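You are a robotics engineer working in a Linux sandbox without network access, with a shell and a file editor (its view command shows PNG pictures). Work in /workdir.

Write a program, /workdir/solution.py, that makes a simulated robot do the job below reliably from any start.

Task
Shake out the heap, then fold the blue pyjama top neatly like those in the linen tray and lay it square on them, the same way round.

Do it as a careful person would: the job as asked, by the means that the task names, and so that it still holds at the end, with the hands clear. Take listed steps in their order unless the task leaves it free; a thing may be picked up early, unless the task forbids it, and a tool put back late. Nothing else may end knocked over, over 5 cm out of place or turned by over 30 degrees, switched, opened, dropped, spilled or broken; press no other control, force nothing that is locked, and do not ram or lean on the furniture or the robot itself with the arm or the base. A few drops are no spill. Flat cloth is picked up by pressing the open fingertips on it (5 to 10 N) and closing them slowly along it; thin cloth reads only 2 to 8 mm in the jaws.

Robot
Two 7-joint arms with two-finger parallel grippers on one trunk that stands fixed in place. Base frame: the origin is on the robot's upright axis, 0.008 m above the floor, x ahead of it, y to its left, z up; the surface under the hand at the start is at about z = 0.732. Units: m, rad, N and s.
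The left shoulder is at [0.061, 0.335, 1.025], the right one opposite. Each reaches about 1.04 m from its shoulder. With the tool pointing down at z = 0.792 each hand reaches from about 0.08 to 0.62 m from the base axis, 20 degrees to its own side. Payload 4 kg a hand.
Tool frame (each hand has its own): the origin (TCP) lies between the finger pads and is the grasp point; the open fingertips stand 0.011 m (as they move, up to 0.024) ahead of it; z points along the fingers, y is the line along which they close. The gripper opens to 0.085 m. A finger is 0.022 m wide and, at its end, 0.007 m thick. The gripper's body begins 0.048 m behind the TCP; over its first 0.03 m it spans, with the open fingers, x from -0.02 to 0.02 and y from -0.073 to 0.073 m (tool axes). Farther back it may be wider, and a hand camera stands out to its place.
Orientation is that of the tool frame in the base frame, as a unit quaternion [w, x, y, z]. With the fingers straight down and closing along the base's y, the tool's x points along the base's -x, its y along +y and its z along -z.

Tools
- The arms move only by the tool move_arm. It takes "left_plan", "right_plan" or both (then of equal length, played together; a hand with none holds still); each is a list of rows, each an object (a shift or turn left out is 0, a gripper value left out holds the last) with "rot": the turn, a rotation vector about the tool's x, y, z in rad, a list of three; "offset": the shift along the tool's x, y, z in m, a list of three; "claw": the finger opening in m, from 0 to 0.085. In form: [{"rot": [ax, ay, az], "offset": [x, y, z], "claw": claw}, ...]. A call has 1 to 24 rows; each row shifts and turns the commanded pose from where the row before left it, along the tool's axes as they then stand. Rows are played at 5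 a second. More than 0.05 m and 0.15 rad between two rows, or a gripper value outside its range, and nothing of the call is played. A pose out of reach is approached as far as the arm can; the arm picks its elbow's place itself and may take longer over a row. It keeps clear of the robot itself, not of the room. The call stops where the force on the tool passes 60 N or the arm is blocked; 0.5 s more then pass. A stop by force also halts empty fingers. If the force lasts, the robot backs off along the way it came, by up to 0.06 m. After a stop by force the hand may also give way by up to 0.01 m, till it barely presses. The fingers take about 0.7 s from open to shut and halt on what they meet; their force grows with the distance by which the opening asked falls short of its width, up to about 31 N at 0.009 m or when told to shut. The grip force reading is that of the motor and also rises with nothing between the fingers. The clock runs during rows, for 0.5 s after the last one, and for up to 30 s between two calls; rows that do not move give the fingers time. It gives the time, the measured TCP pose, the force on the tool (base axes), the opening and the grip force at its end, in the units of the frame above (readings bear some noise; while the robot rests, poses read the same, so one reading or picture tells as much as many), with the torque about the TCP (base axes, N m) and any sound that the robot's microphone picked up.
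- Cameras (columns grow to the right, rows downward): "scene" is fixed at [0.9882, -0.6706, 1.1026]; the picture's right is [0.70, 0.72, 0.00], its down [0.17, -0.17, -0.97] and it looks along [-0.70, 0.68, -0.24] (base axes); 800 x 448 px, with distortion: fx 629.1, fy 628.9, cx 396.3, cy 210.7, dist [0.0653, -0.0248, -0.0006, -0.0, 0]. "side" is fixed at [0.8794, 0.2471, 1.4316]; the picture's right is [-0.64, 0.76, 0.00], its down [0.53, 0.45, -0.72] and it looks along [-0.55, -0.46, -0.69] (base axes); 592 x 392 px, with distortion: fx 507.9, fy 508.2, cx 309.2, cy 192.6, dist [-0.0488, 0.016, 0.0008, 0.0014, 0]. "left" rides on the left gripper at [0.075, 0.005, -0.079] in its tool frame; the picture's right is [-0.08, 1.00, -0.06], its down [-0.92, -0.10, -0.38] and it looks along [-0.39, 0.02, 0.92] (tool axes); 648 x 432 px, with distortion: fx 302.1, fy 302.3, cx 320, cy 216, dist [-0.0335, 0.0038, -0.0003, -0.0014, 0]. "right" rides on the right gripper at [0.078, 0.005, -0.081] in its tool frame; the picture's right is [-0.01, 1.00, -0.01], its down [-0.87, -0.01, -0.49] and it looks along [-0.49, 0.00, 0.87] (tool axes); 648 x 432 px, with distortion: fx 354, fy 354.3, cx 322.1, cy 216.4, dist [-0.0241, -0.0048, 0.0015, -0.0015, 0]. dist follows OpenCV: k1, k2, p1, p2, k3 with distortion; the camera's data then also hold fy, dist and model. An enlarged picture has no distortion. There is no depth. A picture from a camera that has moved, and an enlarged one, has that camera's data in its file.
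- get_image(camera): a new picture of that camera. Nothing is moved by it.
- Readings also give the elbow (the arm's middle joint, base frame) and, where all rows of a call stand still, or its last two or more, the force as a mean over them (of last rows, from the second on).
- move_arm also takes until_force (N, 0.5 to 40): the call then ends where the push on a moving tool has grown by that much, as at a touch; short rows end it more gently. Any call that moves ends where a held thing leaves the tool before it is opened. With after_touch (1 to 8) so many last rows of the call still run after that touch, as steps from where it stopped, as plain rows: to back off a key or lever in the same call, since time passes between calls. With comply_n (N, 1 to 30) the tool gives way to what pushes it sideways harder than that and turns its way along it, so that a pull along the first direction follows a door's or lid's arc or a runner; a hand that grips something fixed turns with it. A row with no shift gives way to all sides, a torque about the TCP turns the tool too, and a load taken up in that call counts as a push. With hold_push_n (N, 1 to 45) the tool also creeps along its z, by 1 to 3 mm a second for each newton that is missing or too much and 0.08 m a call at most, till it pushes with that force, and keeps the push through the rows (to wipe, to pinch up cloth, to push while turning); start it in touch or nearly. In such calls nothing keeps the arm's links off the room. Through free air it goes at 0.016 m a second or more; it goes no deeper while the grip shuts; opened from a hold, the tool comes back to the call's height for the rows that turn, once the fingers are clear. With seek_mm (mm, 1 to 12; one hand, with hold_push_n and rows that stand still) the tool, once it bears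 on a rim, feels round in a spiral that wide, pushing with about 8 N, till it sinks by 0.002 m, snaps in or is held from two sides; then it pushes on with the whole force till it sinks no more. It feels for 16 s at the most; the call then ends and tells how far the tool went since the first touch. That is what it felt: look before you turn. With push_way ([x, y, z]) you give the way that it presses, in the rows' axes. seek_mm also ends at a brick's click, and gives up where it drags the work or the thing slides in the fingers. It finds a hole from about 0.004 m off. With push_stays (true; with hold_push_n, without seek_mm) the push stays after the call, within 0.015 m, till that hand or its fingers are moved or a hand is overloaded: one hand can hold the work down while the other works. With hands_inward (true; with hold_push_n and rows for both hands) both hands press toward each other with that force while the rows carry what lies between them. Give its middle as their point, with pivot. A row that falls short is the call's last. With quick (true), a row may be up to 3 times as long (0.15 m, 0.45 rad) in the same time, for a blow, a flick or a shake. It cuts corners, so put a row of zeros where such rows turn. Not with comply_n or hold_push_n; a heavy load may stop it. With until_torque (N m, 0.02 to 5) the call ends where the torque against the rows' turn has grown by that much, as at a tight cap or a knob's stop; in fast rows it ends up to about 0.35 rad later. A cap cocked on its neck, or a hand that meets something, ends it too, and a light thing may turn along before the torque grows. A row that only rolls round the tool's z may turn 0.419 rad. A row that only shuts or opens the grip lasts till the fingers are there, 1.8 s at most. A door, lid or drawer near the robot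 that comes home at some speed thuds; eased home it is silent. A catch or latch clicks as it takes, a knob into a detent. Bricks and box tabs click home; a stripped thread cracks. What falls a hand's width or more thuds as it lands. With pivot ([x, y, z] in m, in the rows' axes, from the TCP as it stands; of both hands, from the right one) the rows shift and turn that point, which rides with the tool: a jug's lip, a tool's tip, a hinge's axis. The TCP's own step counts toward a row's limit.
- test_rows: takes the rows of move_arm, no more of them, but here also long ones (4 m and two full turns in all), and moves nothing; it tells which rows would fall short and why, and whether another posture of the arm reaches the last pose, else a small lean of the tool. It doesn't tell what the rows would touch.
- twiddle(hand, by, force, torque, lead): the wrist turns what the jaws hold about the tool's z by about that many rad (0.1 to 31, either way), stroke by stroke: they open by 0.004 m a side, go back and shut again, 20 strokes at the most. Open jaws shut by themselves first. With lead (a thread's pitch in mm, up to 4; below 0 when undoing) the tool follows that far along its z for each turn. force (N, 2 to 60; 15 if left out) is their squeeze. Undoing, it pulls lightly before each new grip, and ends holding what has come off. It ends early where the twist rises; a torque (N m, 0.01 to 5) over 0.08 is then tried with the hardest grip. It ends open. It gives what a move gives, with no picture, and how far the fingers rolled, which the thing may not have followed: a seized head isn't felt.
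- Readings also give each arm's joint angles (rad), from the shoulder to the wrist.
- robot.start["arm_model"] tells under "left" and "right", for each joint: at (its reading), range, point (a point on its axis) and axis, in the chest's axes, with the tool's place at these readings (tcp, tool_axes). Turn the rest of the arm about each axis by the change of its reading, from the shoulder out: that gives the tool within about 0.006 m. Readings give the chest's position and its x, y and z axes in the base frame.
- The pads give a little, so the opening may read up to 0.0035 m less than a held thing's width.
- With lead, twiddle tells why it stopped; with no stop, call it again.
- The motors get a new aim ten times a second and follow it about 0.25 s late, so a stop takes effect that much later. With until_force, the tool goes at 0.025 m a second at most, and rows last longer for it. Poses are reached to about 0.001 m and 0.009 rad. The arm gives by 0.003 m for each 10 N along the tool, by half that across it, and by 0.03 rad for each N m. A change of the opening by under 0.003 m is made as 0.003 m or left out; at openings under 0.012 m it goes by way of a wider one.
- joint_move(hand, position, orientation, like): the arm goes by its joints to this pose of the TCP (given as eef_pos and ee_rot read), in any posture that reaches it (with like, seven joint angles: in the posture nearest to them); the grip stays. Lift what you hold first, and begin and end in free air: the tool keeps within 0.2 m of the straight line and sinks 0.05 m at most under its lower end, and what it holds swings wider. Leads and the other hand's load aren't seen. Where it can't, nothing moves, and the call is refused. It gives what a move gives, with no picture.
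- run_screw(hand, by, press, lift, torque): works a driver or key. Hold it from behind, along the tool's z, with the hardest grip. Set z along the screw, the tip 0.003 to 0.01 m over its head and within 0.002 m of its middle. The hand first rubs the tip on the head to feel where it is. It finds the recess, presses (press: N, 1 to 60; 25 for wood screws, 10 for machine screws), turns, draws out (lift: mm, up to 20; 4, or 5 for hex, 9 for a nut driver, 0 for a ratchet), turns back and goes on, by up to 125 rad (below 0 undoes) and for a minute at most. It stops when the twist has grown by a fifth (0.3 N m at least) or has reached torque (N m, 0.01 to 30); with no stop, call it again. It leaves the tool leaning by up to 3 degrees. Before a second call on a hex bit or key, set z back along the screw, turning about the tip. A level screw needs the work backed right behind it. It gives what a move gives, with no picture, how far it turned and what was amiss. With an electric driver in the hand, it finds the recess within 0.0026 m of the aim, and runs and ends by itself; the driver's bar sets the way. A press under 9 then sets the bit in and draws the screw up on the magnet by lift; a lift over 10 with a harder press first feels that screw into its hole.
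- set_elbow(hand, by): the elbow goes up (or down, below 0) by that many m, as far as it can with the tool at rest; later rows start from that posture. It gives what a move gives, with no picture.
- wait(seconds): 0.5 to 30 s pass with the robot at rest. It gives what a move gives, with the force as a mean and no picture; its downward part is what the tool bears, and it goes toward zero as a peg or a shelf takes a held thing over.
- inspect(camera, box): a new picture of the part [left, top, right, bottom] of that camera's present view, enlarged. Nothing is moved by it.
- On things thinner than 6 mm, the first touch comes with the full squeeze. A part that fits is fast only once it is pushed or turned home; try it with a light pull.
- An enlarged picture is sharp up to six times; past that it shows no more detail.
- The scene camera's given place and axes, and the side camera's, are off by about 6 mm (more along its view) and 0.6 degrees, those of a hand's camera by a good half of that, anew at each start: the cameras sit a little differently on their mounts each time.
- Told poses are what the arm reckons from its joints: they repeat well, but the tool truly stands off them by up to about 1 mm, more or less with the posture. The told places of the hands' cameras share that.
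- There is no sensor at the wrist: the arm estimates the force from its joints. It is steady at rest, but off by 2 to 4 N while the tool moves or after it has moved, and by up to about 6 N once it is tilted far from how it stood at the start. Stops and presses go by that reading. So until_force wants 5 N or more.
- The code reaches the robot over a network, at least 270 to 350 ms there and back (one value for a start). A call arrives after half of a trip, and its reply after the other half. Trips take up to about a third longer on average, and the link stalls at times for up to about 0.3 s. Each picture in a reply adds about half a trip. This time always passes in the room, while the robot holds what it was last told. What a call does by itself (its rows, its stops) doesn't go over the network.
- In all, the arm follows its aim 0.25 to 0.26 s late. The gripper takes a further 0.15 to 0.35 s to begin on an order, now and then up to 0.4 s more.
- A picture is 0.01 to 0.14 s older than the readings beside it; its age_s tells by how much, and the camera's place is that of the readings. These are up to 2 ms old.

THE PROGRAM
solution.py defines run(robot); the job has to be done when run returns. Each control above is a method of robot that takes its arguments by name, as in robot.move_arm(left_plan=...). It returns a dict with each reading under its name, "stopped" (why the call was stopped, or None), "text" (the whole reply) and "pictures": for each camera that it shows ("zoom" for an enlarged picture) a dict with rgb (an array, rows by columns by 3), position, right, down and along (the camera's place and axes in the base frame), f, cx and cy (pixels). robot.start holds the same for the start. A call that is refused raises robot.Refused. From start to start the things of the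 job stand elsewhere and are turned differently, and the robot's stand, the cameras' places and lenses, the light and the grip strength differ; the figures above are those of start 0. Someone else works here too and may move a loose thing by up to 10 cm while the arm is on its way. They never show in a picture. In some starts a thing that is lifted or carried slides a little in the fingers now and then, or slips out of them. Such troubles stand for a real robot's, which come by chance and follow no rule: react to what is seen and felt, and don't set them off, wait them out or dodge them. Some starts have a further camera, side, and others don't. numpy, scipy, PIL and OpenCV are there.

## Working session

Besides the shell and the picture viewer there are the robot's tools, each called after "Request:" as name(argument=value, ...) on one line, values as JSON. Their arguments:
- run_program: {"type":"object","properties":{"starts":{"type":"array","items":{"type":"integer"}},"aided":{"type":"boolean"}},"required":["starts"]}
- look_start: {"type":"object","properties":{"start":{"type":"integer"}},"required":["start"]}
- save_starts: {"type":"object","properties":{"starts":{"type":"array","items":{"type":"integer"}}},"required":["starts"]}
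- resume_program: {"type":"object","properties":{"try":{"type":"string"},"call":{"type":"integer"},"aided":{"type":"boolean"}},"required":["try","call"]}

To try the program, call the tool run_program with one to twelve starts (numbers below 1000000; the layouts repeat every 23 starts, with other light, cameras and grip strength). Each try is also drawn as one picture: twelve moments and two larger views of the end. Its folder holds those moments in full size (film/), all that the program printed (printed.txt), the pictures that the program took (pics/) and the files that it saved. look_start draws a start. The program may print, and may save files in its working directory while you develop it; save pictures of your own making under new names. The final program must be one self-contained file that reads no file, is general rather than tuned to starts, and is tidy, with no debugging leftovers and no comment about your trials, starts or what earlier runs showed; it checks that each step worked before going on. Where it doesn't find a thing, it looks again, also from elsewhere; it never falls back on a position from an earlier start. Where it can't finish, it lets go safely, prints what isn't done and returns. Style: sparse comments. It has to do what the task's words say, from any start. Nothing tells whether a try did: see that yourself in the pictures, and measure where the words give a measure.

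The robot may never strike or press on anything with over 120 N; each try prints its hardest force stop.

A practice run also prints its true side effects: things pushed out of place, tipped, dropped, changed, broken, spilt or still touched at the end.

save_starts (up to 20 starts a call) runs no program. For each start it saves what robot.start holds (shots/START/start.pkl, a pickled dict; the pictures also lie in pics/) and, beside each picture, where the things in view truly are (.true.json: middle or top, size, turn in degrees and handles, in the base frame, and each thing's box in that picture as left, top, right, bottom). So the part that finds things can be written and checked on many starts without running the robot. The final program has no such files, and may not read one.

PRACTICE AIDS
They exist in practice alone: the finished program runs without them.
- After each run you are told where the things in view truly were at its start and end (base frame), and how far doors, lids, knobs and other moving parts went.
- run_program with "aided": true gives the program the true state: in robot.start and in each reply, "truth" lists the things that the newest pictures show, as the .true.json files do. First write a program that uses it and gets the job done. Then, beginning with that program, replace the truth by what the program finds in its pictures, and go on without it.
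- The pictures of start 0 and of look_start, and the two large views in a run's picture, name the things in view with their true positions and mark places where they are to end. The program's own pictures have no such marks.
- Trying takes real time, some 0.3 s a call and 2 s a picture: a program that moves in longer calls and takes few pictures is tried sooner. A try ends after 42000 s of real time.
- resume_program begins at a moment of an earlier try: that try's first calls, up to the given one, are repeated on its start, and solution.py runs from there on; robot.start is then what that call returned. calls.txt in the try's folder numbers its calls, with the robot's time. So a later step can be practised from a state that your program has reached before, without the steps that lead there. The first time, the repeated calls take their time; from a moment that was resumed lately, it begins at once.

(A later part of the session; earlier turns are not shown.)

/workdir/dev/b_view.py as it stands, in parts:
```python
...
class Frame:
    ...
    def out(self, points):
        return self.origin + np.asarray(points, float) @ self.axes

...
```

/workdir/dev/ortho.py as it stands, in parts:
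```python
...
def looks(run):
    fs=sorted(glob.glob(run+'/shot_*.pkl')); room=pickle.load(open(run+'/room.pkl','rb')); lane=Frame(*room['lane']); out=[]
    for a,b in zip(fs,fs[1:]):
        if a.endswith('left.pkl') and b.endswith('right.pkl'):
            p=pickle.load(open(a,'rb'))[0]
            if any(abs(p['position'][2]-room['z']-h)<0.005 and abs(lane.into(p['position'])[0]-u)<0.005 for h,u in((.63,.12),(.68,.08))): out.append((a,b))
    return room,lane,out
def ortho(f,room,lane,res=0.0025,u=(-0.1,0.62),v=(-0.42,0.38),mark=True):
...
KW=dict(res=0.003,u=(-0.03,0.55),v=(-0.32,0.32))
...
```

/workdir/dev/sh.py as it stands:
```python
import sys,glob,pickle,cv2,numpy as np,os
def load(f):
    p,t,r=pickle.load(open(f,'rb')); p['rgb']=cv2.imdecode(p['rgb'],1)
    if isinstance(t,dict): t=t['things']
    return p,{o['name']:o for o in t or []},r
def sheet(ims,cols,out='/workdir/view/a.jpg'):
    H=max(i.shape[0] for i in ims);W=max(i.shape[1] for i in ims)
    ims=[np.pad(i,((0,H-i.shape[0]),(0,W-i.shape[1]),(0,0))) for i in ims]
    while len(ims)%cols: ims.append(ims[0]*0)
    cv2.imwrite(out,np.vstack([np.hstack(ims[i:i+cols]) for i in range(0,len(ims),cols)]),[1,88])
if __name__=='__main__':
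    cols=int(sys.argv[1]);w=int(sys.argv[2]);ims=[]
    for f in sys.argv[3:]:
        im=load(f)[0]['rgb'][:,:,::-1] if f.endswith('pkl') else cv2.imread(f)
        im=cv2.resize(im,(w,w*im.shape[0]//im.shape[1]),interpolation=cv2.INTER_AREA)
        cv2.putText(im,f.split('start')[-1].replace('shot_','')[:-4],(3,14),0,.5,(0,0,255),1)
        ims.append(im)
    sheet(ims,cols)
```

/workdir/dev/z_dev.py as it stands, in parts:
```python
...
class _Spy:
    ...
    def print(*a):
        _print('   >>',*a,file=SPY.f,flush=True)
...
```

View /workdir/view/a.jpg

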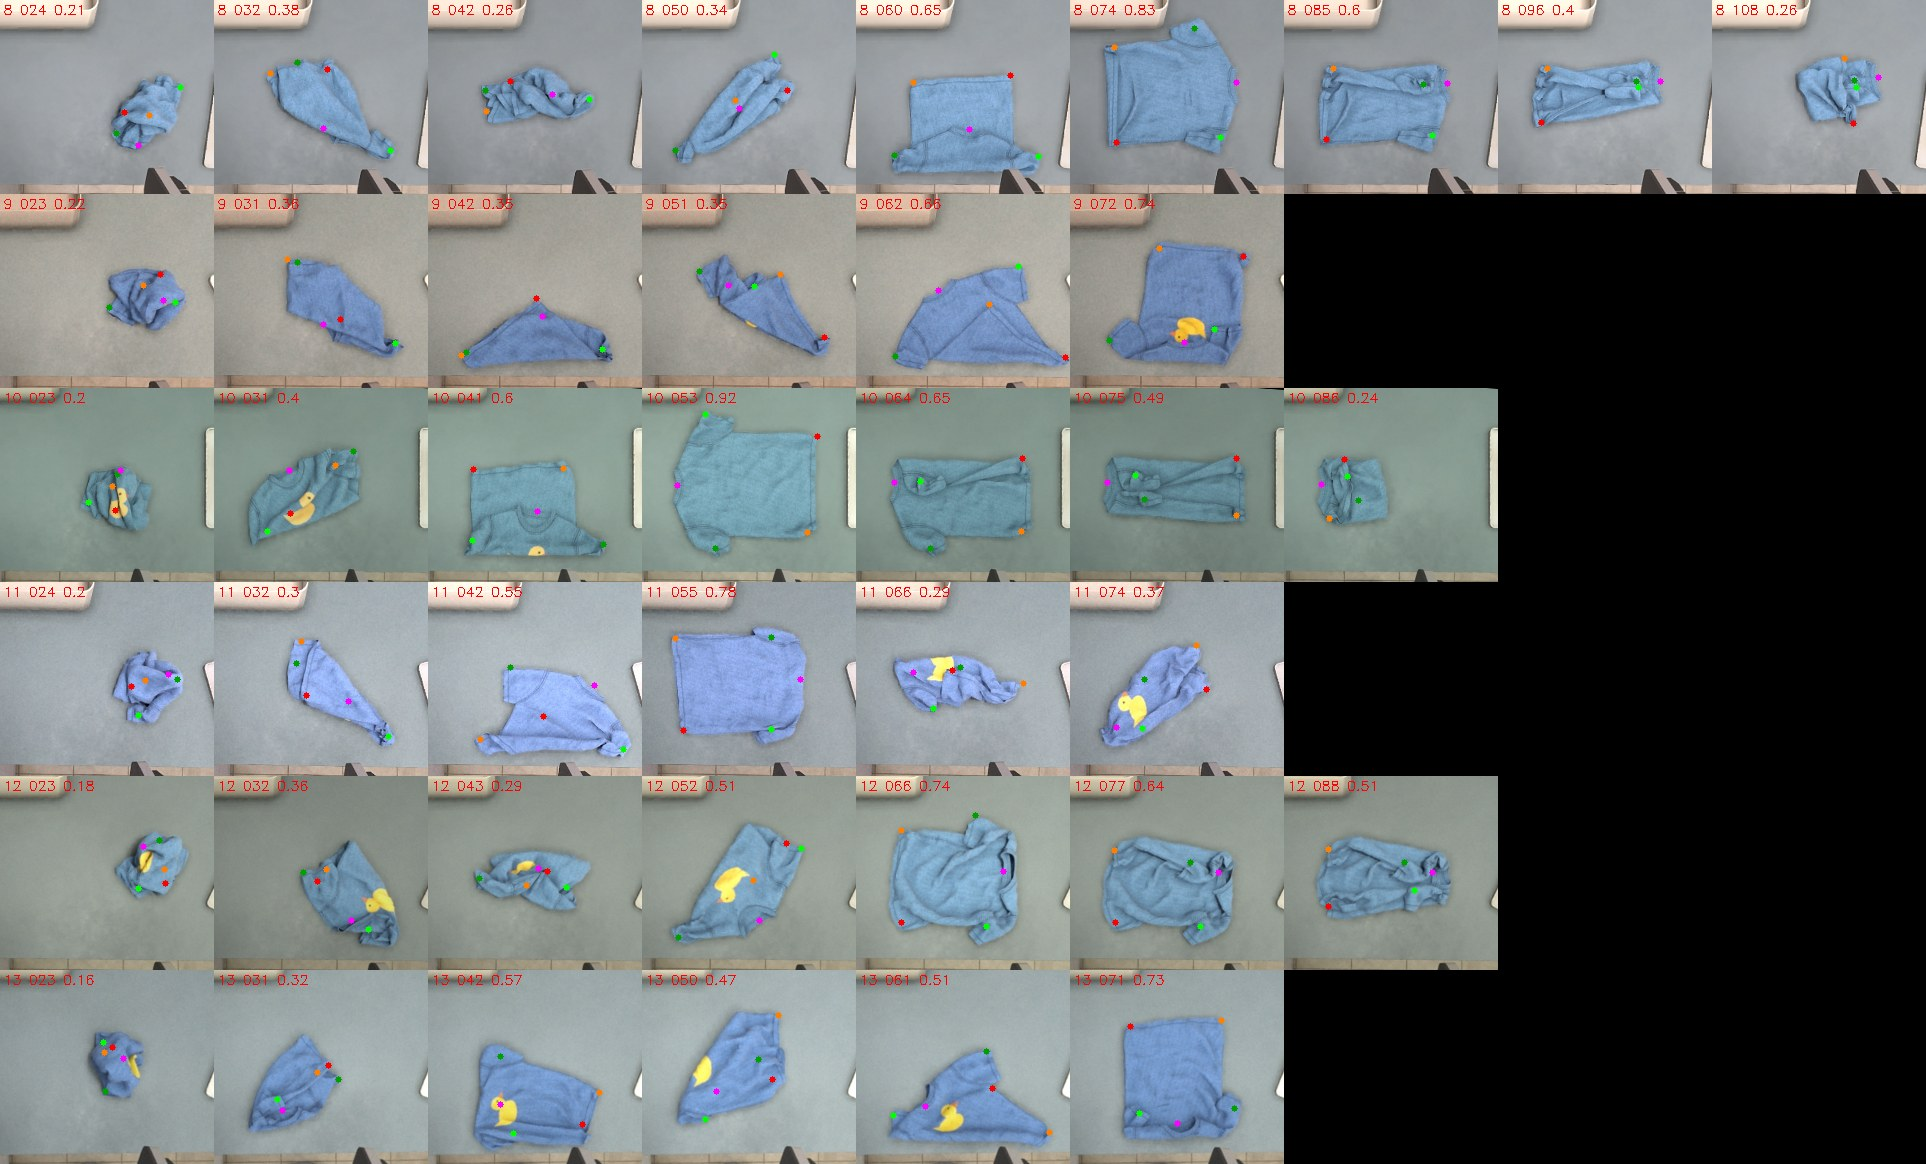

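```bash
cd /workdir/dev; sed -i 's/^KW=.*/KW=eval(os.environ.get("KW","dict(res=0.003,u=(-0.03,0.55),v=(-0.32,0.32))"))/' ortho.py; KW="dict(res=0.002,u=(0.02,0.5),v=(-0.25,0.25))" python3 - <<'E'
from ortho import *
ims=[]
for s in (14,15,16,17,18,19,10,8):
    room,lane,L=looks('../runs/009_start%d'%s)
    ims+=[ortho(a,room,lane,**KW) for a,b in L[-4:]]
sheet(ims,8)
E
```

```text
(no output)
```

View /workdir/view/a.jpg

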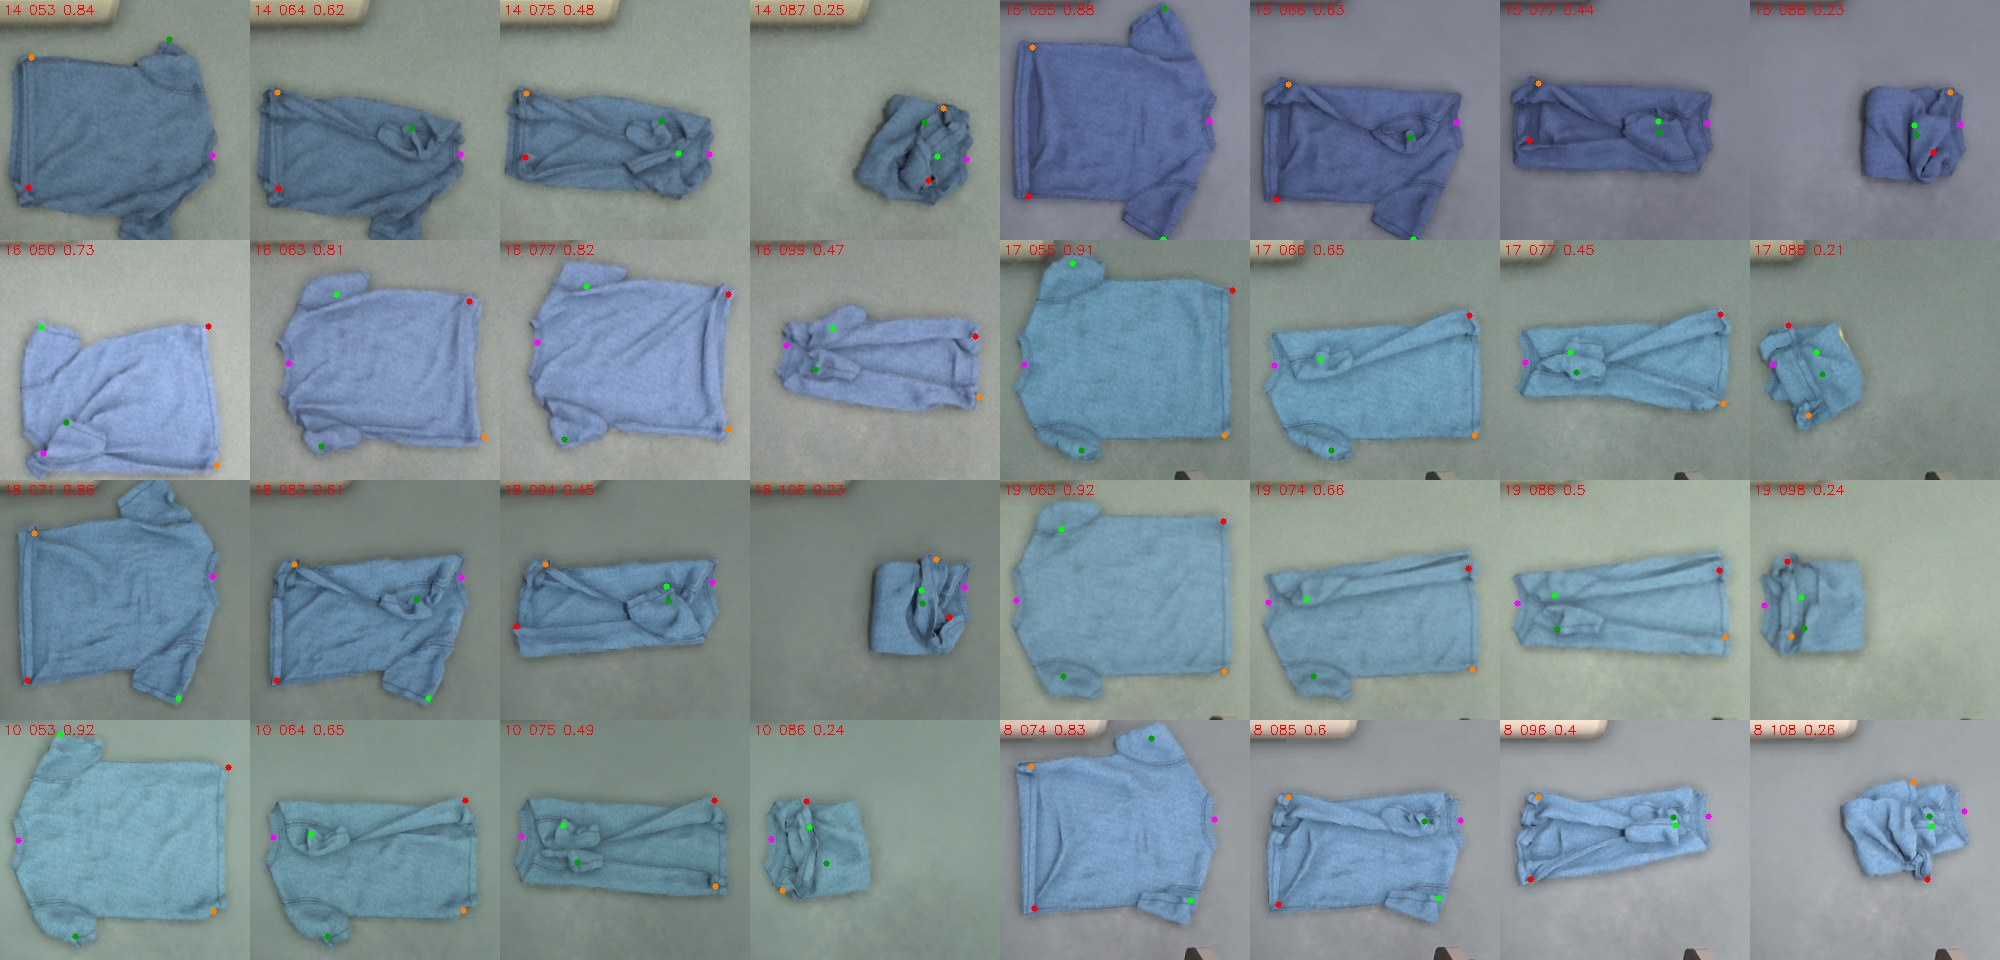

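```bash
cd /workdir/dev; F=""; for s in 10 15 18 19; do F="$F $(ls ../runs/009_start$s/shot_*.pkl | tail -6 | sed 5d)"; done; python3 sh.py 5 400 $F; cp ../view/a.jpg ../view/b.jpg; python3 sh.py 4 500 $(ls ../runs/009_start15/shot_*.pkl | awk -F'shot_' '{n=substr($2,1,3)+0; if(n>57&&n<88) print}' | grep -v -E '06[67]|07[78]')
```

```text
(no output)
```

View /workdir/view/b.jpg

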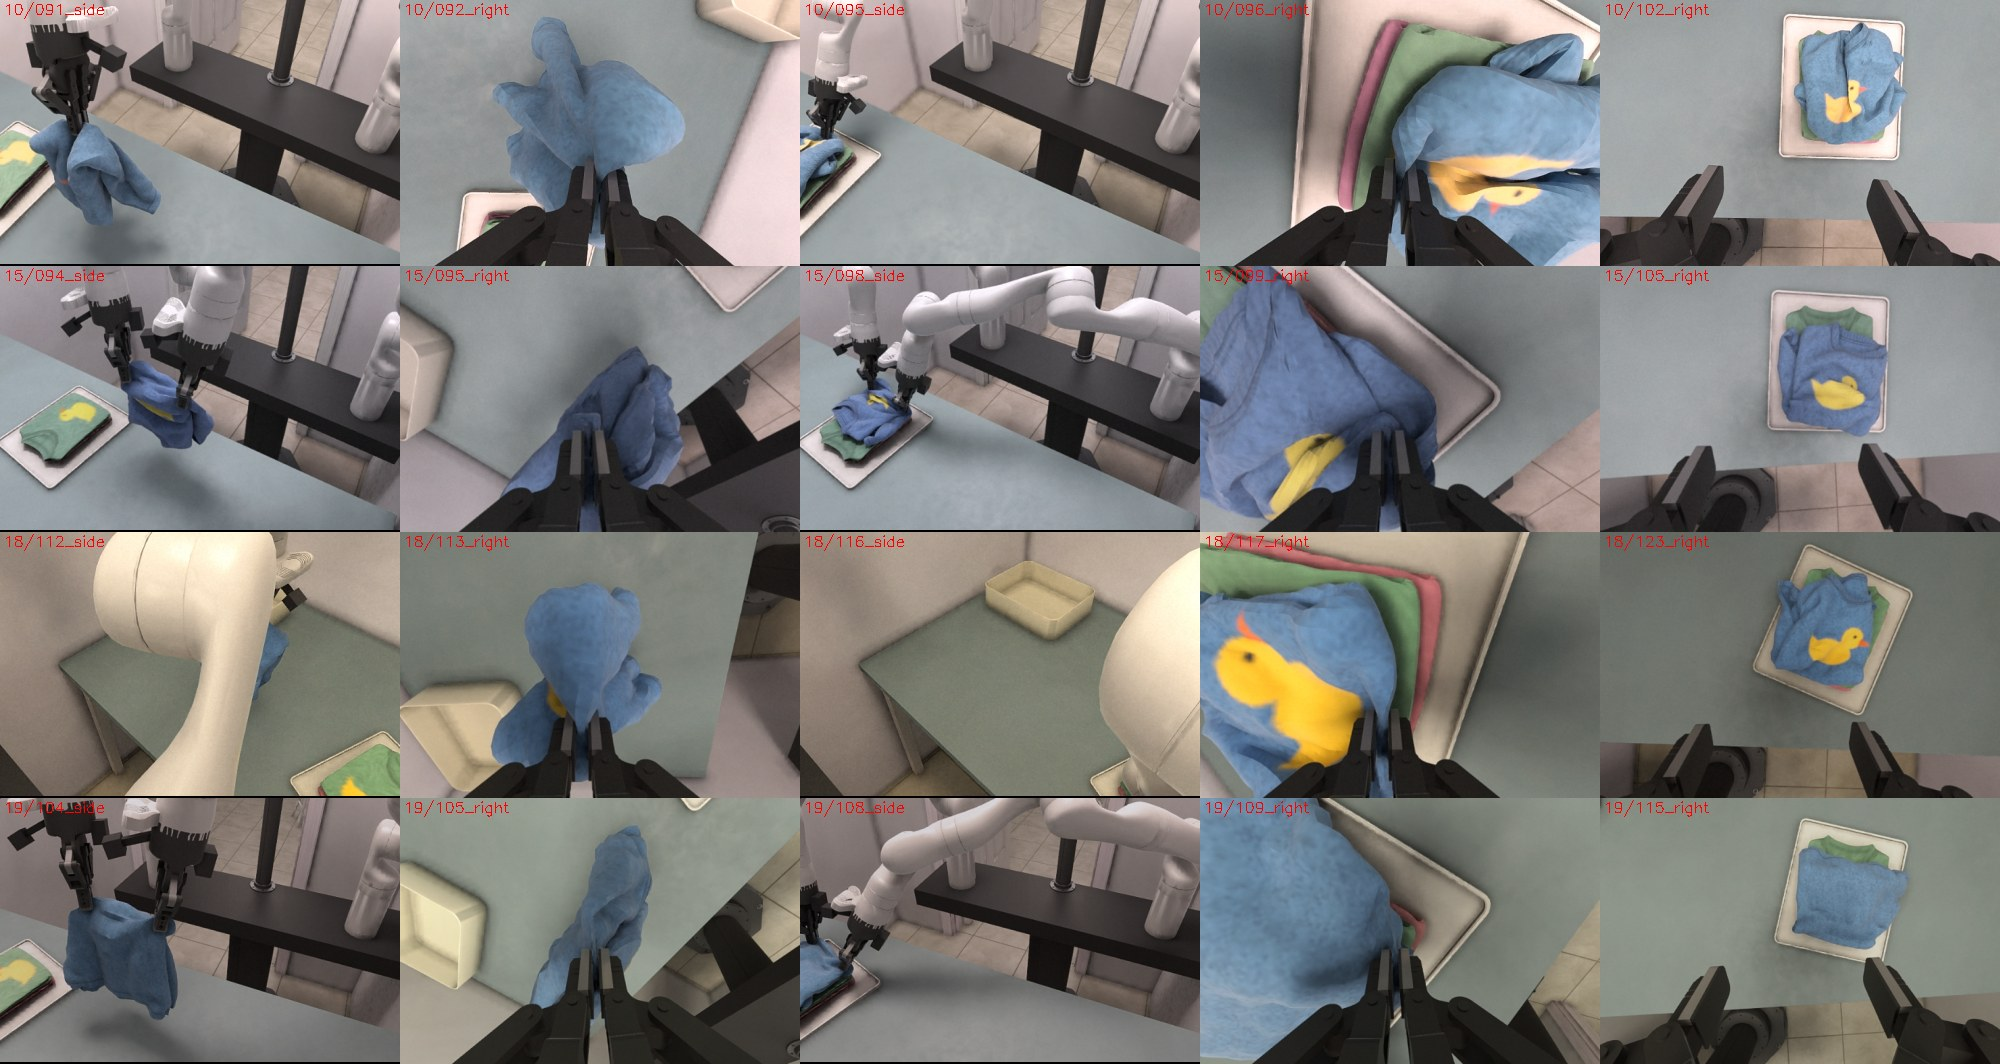

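View /workdir/view/a.jpg

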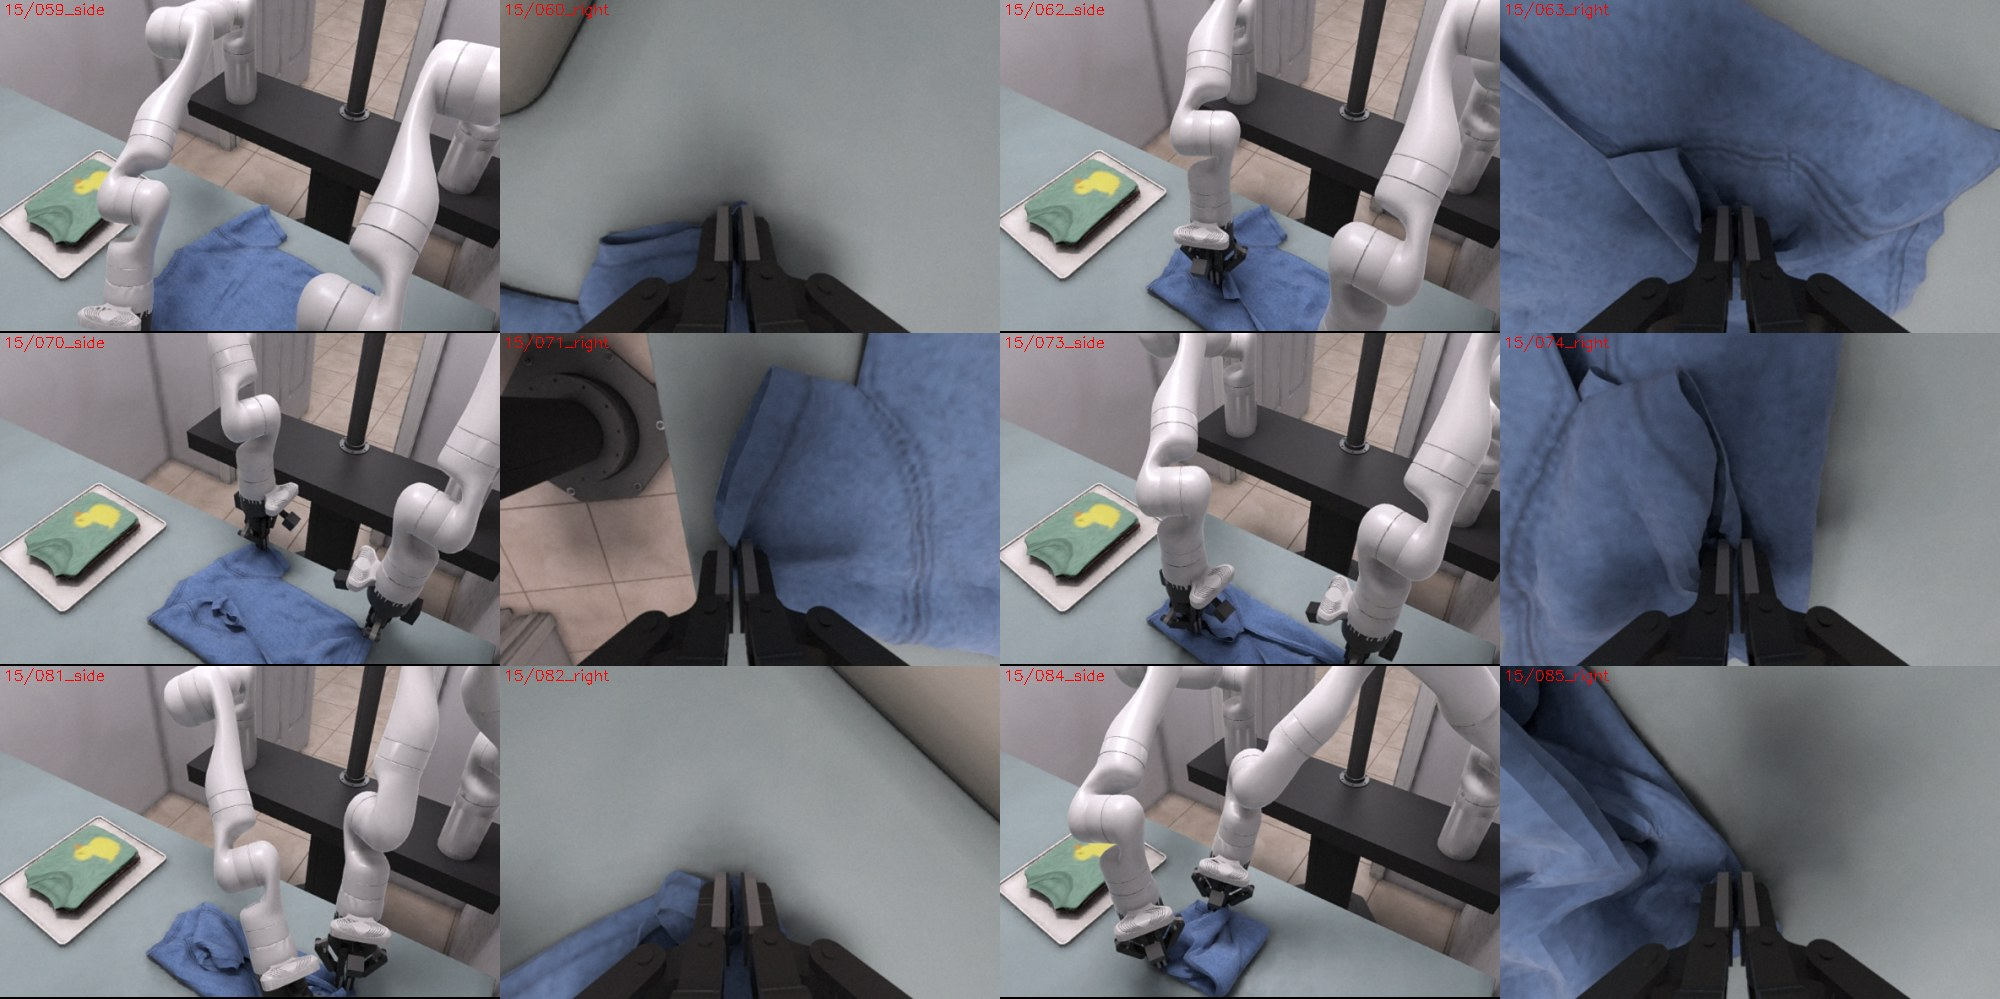

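```bash
cd /workdir/runs; for s in 8 11 12 18; do grep -B4 -m1 STUCK 009_start$s/log.txt | sed 's/ ey[^|]*//g; s/push_way=[^]]*]//' | cut -c1-190; echo; done; python3 - <<'E'
import re
for s in range(8,20):
    L=[l for l in open(f'009_start{s}/log.txt') if l.startswith('#') and 'move_arm' in l]; out=[]
    for i,l in enumerate(L):
        if 'hold_push' in l:
            w=re.findall(r' w([\d.-]+)',l); nw=re.findall(r' w([\d.-]+)',L[i+1]) if i+1<len(L) else []
            out.append('/'.join(w)+'>'+'/'.join(nw))
    print(s,' | '.join(out))
E
grep -h '!!' 009_start*/log.txt | sed 's/[0-9.]\+/N/g' | sort | uniq -c | sort -rn | cut -c1-200; grep -c BARRED 009_start*/log.txt | tr '\n' ' '
```

```text
#35 [684s] t=104.9 move_arm left_plan=7 right_plan=7 hold_push_n=7  | L [0.731 0.184 0.759] F[-1.7 -1.3  6.9] w8.4| R [ 0.492 -0.135  0.758] F[-1.2  1.1  7.1] w8.0
#36 [760s] t=107.7 move_arm left_plan=8 right_plan=8 quick=True | L [0.658 0.224 1.246] F[ 0.8  1.1 -1.6] w6.8| R [ 0.634 -0.176  1.248] F[-0.2  0.3 -0.8] w4.6
#37 [815s] t=110.1 move_arm left_plan=4 right_plan=4 until_force=5 | L [0.66  0.259 1.246] F[-1.4  1.  -0.8] w0.0| R [ 0.632 -0.212  1.248] F[-0.9  0.2 -1. ] w4.6
      !! stopped in row 3 (left hand): the held thing left the tool; the commanded pose is now the measured one
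   >> STUCK the top slipped from the fingers

#58 [2056s] t=189.7 move_arm left_plan=7 right_plan=7 hold_push_n=7  | L [0.523 0.221 0.762] F[ 0.5 -1.4  6.5] w3.2| R [0.784 0.237 0.762] F[-0.4 -1.6  7.5] w4.4
#59 [2105s] t=193.6 move_arm left_plan=10 right_plan=10 quick=True | L [0.651 0.139 1.25 ] F[ 1.4 -0.8 -1.4] w3.2| R [ 0.634 -0.137  1.25 ] F[0.7 0.7 0.8] w2.0
#60 [2132s] t=196.0 move_arm left_plan=7 right_plan=7 until_force=5 | L [0.653 0.167 1.25 ] F[ 1.   0.5 -0.9] w0.0| R [ 0.633 -0.167  1.25 ] F[ 0.3 -0.8  0.8] w2.0
      !! stopped in row 3 (left hand): the force on the tool changed by as much as was asked; the commanded pose now lies on the row's line, as far along as the tool got
   >> STUCK the top slipped from the fingers

#35 [876s] t=107.6 move_arm left_plan=7 right_plan=7 hold_push_n=7  | L [0.644 0.044 0.777] F[-0.6 -1.   7. ] w2.3| R [ 0.447 -0.19   0.776] F[ 1.3 -1.   7.3] w7.2
#36 [943s] t=110.5 move_arm left_plan=8 right_plan=8 quick=True | L [0.636 0.125 1.266] F[0.5 0.  1.3] w2.3| R [ 0.629 -0.184  1.264] F[-0.2 -0.3 -0.7] w6.4
#37 [1002s] t=113.7 move_arm left_plan=6 right_plan=6 until_force=5 | L [0.637 0.184 1.265] F[ 0.7  0.3 -1.7] w2.3| R [ 0.627 -0.244  1.264] F[-0.2  0.8  0.4] w0.0
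      !! stopped in row 4 (right hand): the held thing left the tool; the commanded pose is now the measured one
   >> STUCK the top slipped from the fingers

#24 [60s] t=None get_image camera=right
   >> creased 0.023534041835899636 0.5954344463342699
#25 [90s] t=65.9 move_arm left_plan=7 right_plan=7 quick=True | L [0.504 0.28  1.247] F[ 0.6 -0.9  2.7] w85.1| R [ 0.586 -0.008  0.784] F[-0.3  0.   1.6] w45.2
#26 [167s] t=69.0 move_arm right_plan=7 hold_push_n=7  | R [ 0.588 -0.009  0.782] F[ 0.  -0.1  6.5] w0.0
   >> STUCK the fingers caught no cloth

8 3.0>2.7 | 8.4/8.0>6.8/4.6 | 4.9>4.9 | 6.1/6.8>5.3/6.1 | 4.6/3.4>4.2/1.9 | 6.5/6.1>4.9/4.2 | 5.3/4.9>4.9/4.9 | 6.5/4.9>6.1/2.7 | 4.6>3.0
9 6.6>3.9 | 7.0/6.6>3.9/6.2 | 3.1>3.1 | 3.5/6.6>3.5/3.9 | 2.0/3.5>2.0/3.1
10 6.5>6.0 | 6.0/5.3>4.8/4.8 | 3.2/4.4>3.2/4.1 | 3.6/4.4>3.6/4.4 | 4.1/3.6>4.1/3.2 | 4.8/7.1>4.4/3.2 | 4.8>4.4
11 5.6>5.2 | 3.2/6.4>3.2/4.8 | 4.0/4.0>3.6/4.0 | 3.2/4.4>3.2/2.0 | 6.8>3.2
12 6.8>6.4 | 2.3/7.2>2.3/6.4 | 5.6>3.2 | 2.0/2.0>2.0/2.0 | 2.9/3.6>2.9/3.6 | 6.4/3.6>2.9/3.2 | 0.0/2.9>
13 3.5>3.5 | 7.4/5.1>7.0/4.7 | 5.9>5.9 | 4.3/3.5>4.3/3.5 | 6.6/4.3>5.9/3.9
14 6.4>4.8 | 2.8/8.4>2.8/8.0 | 3.2/4.8>2.8/4.0 | 4.8/3.6>4.4/3.6 | 4.4/4.0>3.6/3.6 | 3.2/5.2>3.2/3.2 | 5.6>4.8
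15 5.9>5.9 | 6.2/4.7>4.3/4.3 | 3.1/2.3>2.7/2.3 | 6.6/3.1>2.7/3.1 | 5.1/2.7>4.7/2.7 | 5.5/5.5>5.1/3.1 | 12.1/12.5>6.6/5.1
16 2.3>1.6 | 4.8>4.0 | 7.2/6.4>6.0/3.6 | 3.6/4.4>3.6/4.0 | 3.6/4.0>3.2/4.0 | 4.8/4.4>2.9/4.4 | 5.2/4.0>4.8/4.0 | 4.8/6.8>4.8/6.0 | 8.8>7.2
17 6.4>4.9 | 4.1/6.1>3.5/4.9 | 2.3/3.2>2.3/3.2 | 4.9/4.3>4.9/4.1 | 4.3/3.5>4.1/2.0 | 4.9/5.2>4.9/4.3 | 8.4/3.5>7.5/3.2
18 0.0>35.3/35.0 | 8.4>8.0 | 6.8>6.1 | 5.3/2.3>5.3/2.3 | 2.3/2.7>2.3/2.3 | 6.5/2.7>2.7/2.7 | 3.0/2.7>3.0/2.7 | 3.4/3.4>3.0/3.0 | 9.9>7.2
19 6.5>6.5 | 7.6/6.7>7.2/6.5 | 6.7/3.2>3.6/3.2 | 3.6/3.2>2.4/3.2 | 6.0/4.0>4.8/3.6 | 4.8/2.4>4.8/1.9 | 4.0/3.2>3.6/3.2 | 7.6/4.3>7.2/4.0
     30       !! stopped in row N (left hand): the force on the tool changed by as much as was asked; the commanded pose now lies on the row's line, as far along as the tool got
     10       !! stopped in row N (right hand): the force on the tool changed by as much as was asked; the commanded pose now lies on the row's line, as far along as the tool got
      1       !! stopped in row N (right hand): the held thing left the tool; the commanded pose is now the measured one
      1       !! stopped in row N (left hand): the held thing left the tool; the commanded pose is now the measured one
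009_start10/log.txt:0 009_start11/log.txt:0 009_start12/log.txt:0 009_start13/log.txt:0 009_start14/log.txt:0 009_start15/log.txt:0 009_start16/log.txt:0 009_start17/log.txt:0 009_start18/log.txt:0 009_start19/log.txt:0 009_start8/log.txt:0 009_start9/log.txt:0 
```

```bash
cd /workdir/dev && ls -la && wc -l *.py && cat a_motion.py
```

```text
total 112
drwxr-xr-x 3 agent agent  4096 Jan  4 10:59 .
drwxr-xr-x 8 agent agent  4096 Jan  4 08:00 ..
-rw-r--r-- 1 agent agent  8809 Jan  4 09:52 a_motion.py
-rw-r--r-- 1 agent agent  5116 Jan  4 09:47 b2_shirt.py
-rw-r--r-- 1 agent agent  4772 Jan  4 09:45 b_view.py
-rw-r--r-- 1 agent agent  1036 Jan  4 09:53 build.py
-rw-r--r-- 1 agent agent 10322 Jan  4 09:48 c_room.py
-rw-r--r-- 1 agent agent 10670 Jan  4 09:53 d_hands.py
-rw-r--r-- 1 agent agent 11121 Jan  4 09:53 e_job.py
-rw-r--r-- 1 agent agent  2227 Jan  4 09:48 mock.py
drwxr-xr-x 2 agent agent  4096 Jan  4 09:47 old
-rw-r--r-- 1 agent agent  1864 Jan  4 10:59 ortho.py
-rw-r--r-- 1 agent agent   951 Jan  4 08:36 sh.py
-rw-r--r-- 1 agent agent  1267 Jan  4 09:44 sights.py
-rw-r--r-- 1 agent agent   639 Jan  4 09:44 t6.py
-rw-r--r-- 1 agent agent  2589 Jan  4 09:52 t7.py
-rw-r--r-- 1 agent agent   908 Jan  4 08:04 vis0.py
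-rw-r--r-- 1 agent agent  2044 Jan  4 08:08 z_dev.py
  214 a_motion.py
  112 b2_shirt.py
  118 b_view.py
   17 build.py
  201 c_room.py
  189 d_hands.py
  197 e_job.py
   36 mock.py
   34 ortho.py
   18 sh.py
   20 sights.py
   11 t6.py
   36 t7.py
   21 vis0.py
   39 z_dev.py
 1263 total
"""Shake out the blue pyjama top, fold it like those in the linen tray and lay it on them."""
import functools
import itertools
from collections import namedtuple

import cv2
import numpy as np
from scipy import ndimage, optimize, spatial
from scipy.spatial.transform import Rotation

HANDS = ("left", "right")
OTHER = {"left": "right", "right": "left"}
SIDE = {"left": 1, "right": -1}
UP = np.array([0.0, 0.0, 1.0])
OPEN = 0.085
TIP = 0.024
HELD = 0.0008
UPPER_ARM, FOREARM, WRIST = 0.421, 0.314, 0.31
GIRTH = np.array([0.05] * 6 + [0.045] * 4 + [0.04, 0.025])
TABLE_Z = 0.738
TUB_HEIGHT = 0.09

To = namedtuple("To", "pos rot claw", defaults=(None, None, None))


class Stuck(Exception):
    """A step that cannot be done."""


def unit(v):
    return np.asarray(v, float) / (np.linalg.norm(v) + 1e-12)


def dist(a, b):
    return float(np.linalg.norm(np.subtract(a, b)))


def at(xy, z):
    return np.array([xy[0], xy[1], z], float)


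def way(degrees):
    return np.array([np.cos(np.radians(degrees)), np.sin(np.radians(degrees))])


def heading(v):
    return float(np.degrees(np.arctan2(v[1], v[0])))


def wrap(degrees, period=360):
    return (degrees + period / 2) % period - period / 2


def turn(v):
    return cv2.Rodrigues(np.asarray(v, float))[0]


def rotvec(rot):
    return Rotation.from_matrix(rot).as_rotvec()


def aim(head, tilt, spin=0.0):
    """Tool axes: fingers tilted from straight down toward the heading, camera on that side."""
    h, t, s = np.radians([head, tilt, spin])
    return turn([0, 0, h]) @ turn([0, -t, 0]) @ np.diag([1.0, -1, -1]) @ turn([0, 0, s])


def spine(elbow, wrist, pos, fingers, camera):
    """Points along the forearm and hand, and at the camera; GIRTH gives their radii."""
    return np.concatenate([np.linspace(elbow, wrist, 6), np.linspace(wrist, pos - 0.08 * fingers, 6)[1:],
                           [pos - 0.095 * fingers + 0.075 * camera]])


class Arm:
    def __init__(self, start, hand):
        model = start["arm_model"][hand]
        axes, chest = np.array(start["chest axes"]), np.array(start["chest position"])
        self.zero = np.array(model["at"])
        self.low, self.high = np.array(model["range"]).T
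        self.points = np.array(model["point"]) @ axes + chest
        self.axes = np.array([unit(a) for a in model["axis"]]) @ axes
        self.tcp = np.array(model["tcp"]) @ axes + chest
        self.tool = (np.array(model["tool_axes"]) @ axes).T

    def forward(self, q):
        rot, shift, points, axes = np.eye(3), np.zeros(3), [], []
        for point, axis, angle in zip(self.points, self.axes, q - self.zero):
            points.append(rot @ point + shift)
            axes.append(rot @ axis)
            rot = rot @ turn(axis * angle)
            shift = points[-1] - rot @ point
        return rot @ self.tcp + shift, rot @ self.tool, np.array(points), np.array(axes)

    def solve(self, q, pos, rot, rounds=30, free=1):
        """The joints nearest to q for a pose, and by how much they miss it."""
        q = np.array(q, float)
        for _ in range(rounds):
            p, r, points, axes = self.forward(q)
            miss = np.r_[pos - p, rotvec(rot @ r.T)]
            if np.abs(miss).max() < 1e-3:
                break
            jac = np.vstack([np.cross(axes, p - points).T, axes.T]) * free
            dq = jac.T @ np.linalg.solve(jac @ jac.T + 1e-4 * np.eye(6), miss)
            q = np.clip(q + dq * min(1, 0.3 / np.abs(dq).max()), self.low, self.high)
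        return q, np.abs(miss).max()


class Body:
    """Both arms, moved by poses in the base frame."""

    def __init__(self, robot):
        self.robot = robot
        self.state = robot.start
        self.arms = {hand: Arm(robot.start, hand) for hand in HANDS}
        self.wall_gap = lambda points: np.ones(len(points))
        self.tightest = ""

    def pos(self, hand):
        return np.array(self.state[hand + "_eef_pos"], float)

    def rot(self, hand):
        return Rotation.from_quat(np.roll(self.state[hand + "_ee_rot"], -1)).as_matrix()

    def width(self, hand):
        return self.state[hand + "_width"]

    def force(self, hand):
        return np.array(self.state[hand + "_contact_force"], float)

    def joints(self, hand):
        return np.array(self.state[hand + "_joint angles"], float)

    def call(self, name, **arguments):
        reply = getattr(self.robot, name)(**arguments)
        self.state = {**self.state, **reply}
        return reply

    def rows(self, legs):
        """Cut legs, each {hand: To, "step": m a row, "rows": at least}, into poses a row apart."""
        pose = {hand: To(self.pos(hand), self.rot(hand)) for hand in HANDS}
        path = [pose]
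        for leg in legs:
            step, count, moves = leg.get("step", 0.048), leg.get("rows", 1), {}
            for hand in HANDS:
                to, now = leg.get(hand, To()), path[-1][hand]
                shift = np.zeros(3) if to.pos is None else to.pos - now.pos
                twist = np.zeros(3) if to.rot is None else rotvec(now.rot.T @ to.rot)
                size = max(np.linalg.norm(shift) / step, np.linalg.norm(twist) / max(3 * step, 0.1))
                count = max(count, int(np.ceil(size)))
                moves[hand] = now, shift, twist, to.claw
            for part in np.arange(1, count + 1) / count:
                path.append({hand: To(now.pos + part * shift, now.rot @ turn(part * twist), claw)
                             for hand, (now, shift, twist, claw) in moves.items()})
        return path

    def strain(self, *legs):
        """How near legs come to joint ends, the wall or the other arm: 0 is easy, 1 is too near."""
        q = {hand: self.joints(hand) for hand in HANDS}
        worst = 0.0, ""
        for pose in self.rows(legs)[1:]:
            spines = []
            for hand, arm in self.arms.items():
                pos, rot, _ = pose[hand]
                q[hand], miss = arm.solve(q[hand], pos, rot, 8)
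                joints = arm.forward(q[hand])[2]
                spines.append(spine(joints[3], joints[5], pos, rot[:, 2], rot[:, 0]))
                spare = np.minimum(q[hand] - arm.low, arm.high - q[hand]).min()
                worst = max(worst, ((miss - 0.001) / 0.003, f"the {hand} arm's reach"),
                            (0.9 - spare / 0.2, f"the {hand} arm's joints"),
                            ((0.07 - (self.wall_gap(spines[-1]) - GIRTH).min()) / 0.05, "the wall"))
            gap = (spatial.distance.cdist(*spines) - np.add.outer(GIRTH, GIRTH)).min()
            worst = max(worst, ((0.06 - gap) / 0.05, "the other arm"))
            if worst[0] >= 1:
                break
        self.tightest = worst[1]
        return worst[0]

    def go(self, *legs, **options):
        """Play legs; False if the arms were stopped."""
        hands = [hand for hand in HANDS if any(hand in leg for leg in legs)]
        if self.strain(*legs) >= 1:
            print("BARRED", self.tightest, len(legs))
            if len(legs) > 1:
                return all(self.go(leg, **options) for leg in legs)
            for hand in hands:
                self.unwind(hand, self.pos(hand), self.rot(hand), 0.1)
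            if self.strain(*legs) >= 1:
                raise Stuck(f"a move is barred by {self.tightest}")
        path = self.rows(legs)
        plans = {hand: [] for hand in hands}
        for before, after in zip(path, path[1:]):
            for hand in hands:
                a, b = before[hand], after[hand]
                row = {"offset": (a.rot.T @ (b.pos - a.pos)).tolist(), "rot": rotvec(a.rot.T @ b.rot).round(7).tolist()}
                plans[hand].append(row if b.claw is None else {**row, "claw": float(b.claw)})
        if any(leg.get("step", 0) > 0.048 for leg in legs):
            options["quick"] = True
        for first in range(0, len(path) - 1, 24):
            part = {hand + "_plan": plans[hand][first:first + 24] for hand in hands}
            if self.call("move_arm", **part, **options)["stopped"]:
                return False
        return True

    def unwind(self, hand, pos, rot, slack=0.45):
        """Go to a pose with the elbow up and the wrist in the middle of its range."""
        arm = self.arms[hand]
        wrist = pos - WRIST * rot[:, 2] - arm.points[1]
        ahead = arm.forward([0, 0.3, 0, 1.2, 0, 1.2, 0])[0] - arm.points[1]
        swing = arm.axes[0, 2] * np.radians(heading(wrist) - heading(ahead))
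        like, miss = arm.solve([swing, 0.3, 0, 1.2, 0, 1.2, 0], pos, rot, free=[1, 1, 0.3, 1, 1, 1, 1])
        if miss > 0.003 or dist(pos, self.pos(hand)) < 0.01 and np.abs(like - self.joints(hand)).max() < slack:
            return
        quat = np.roll(Rotation.from_matrix(rot).as_quat(), 1)
        self.call("joint_move", hand=hand, position=pos.tolist(), orientation=quat.tolist(), like=like.tolist())
```

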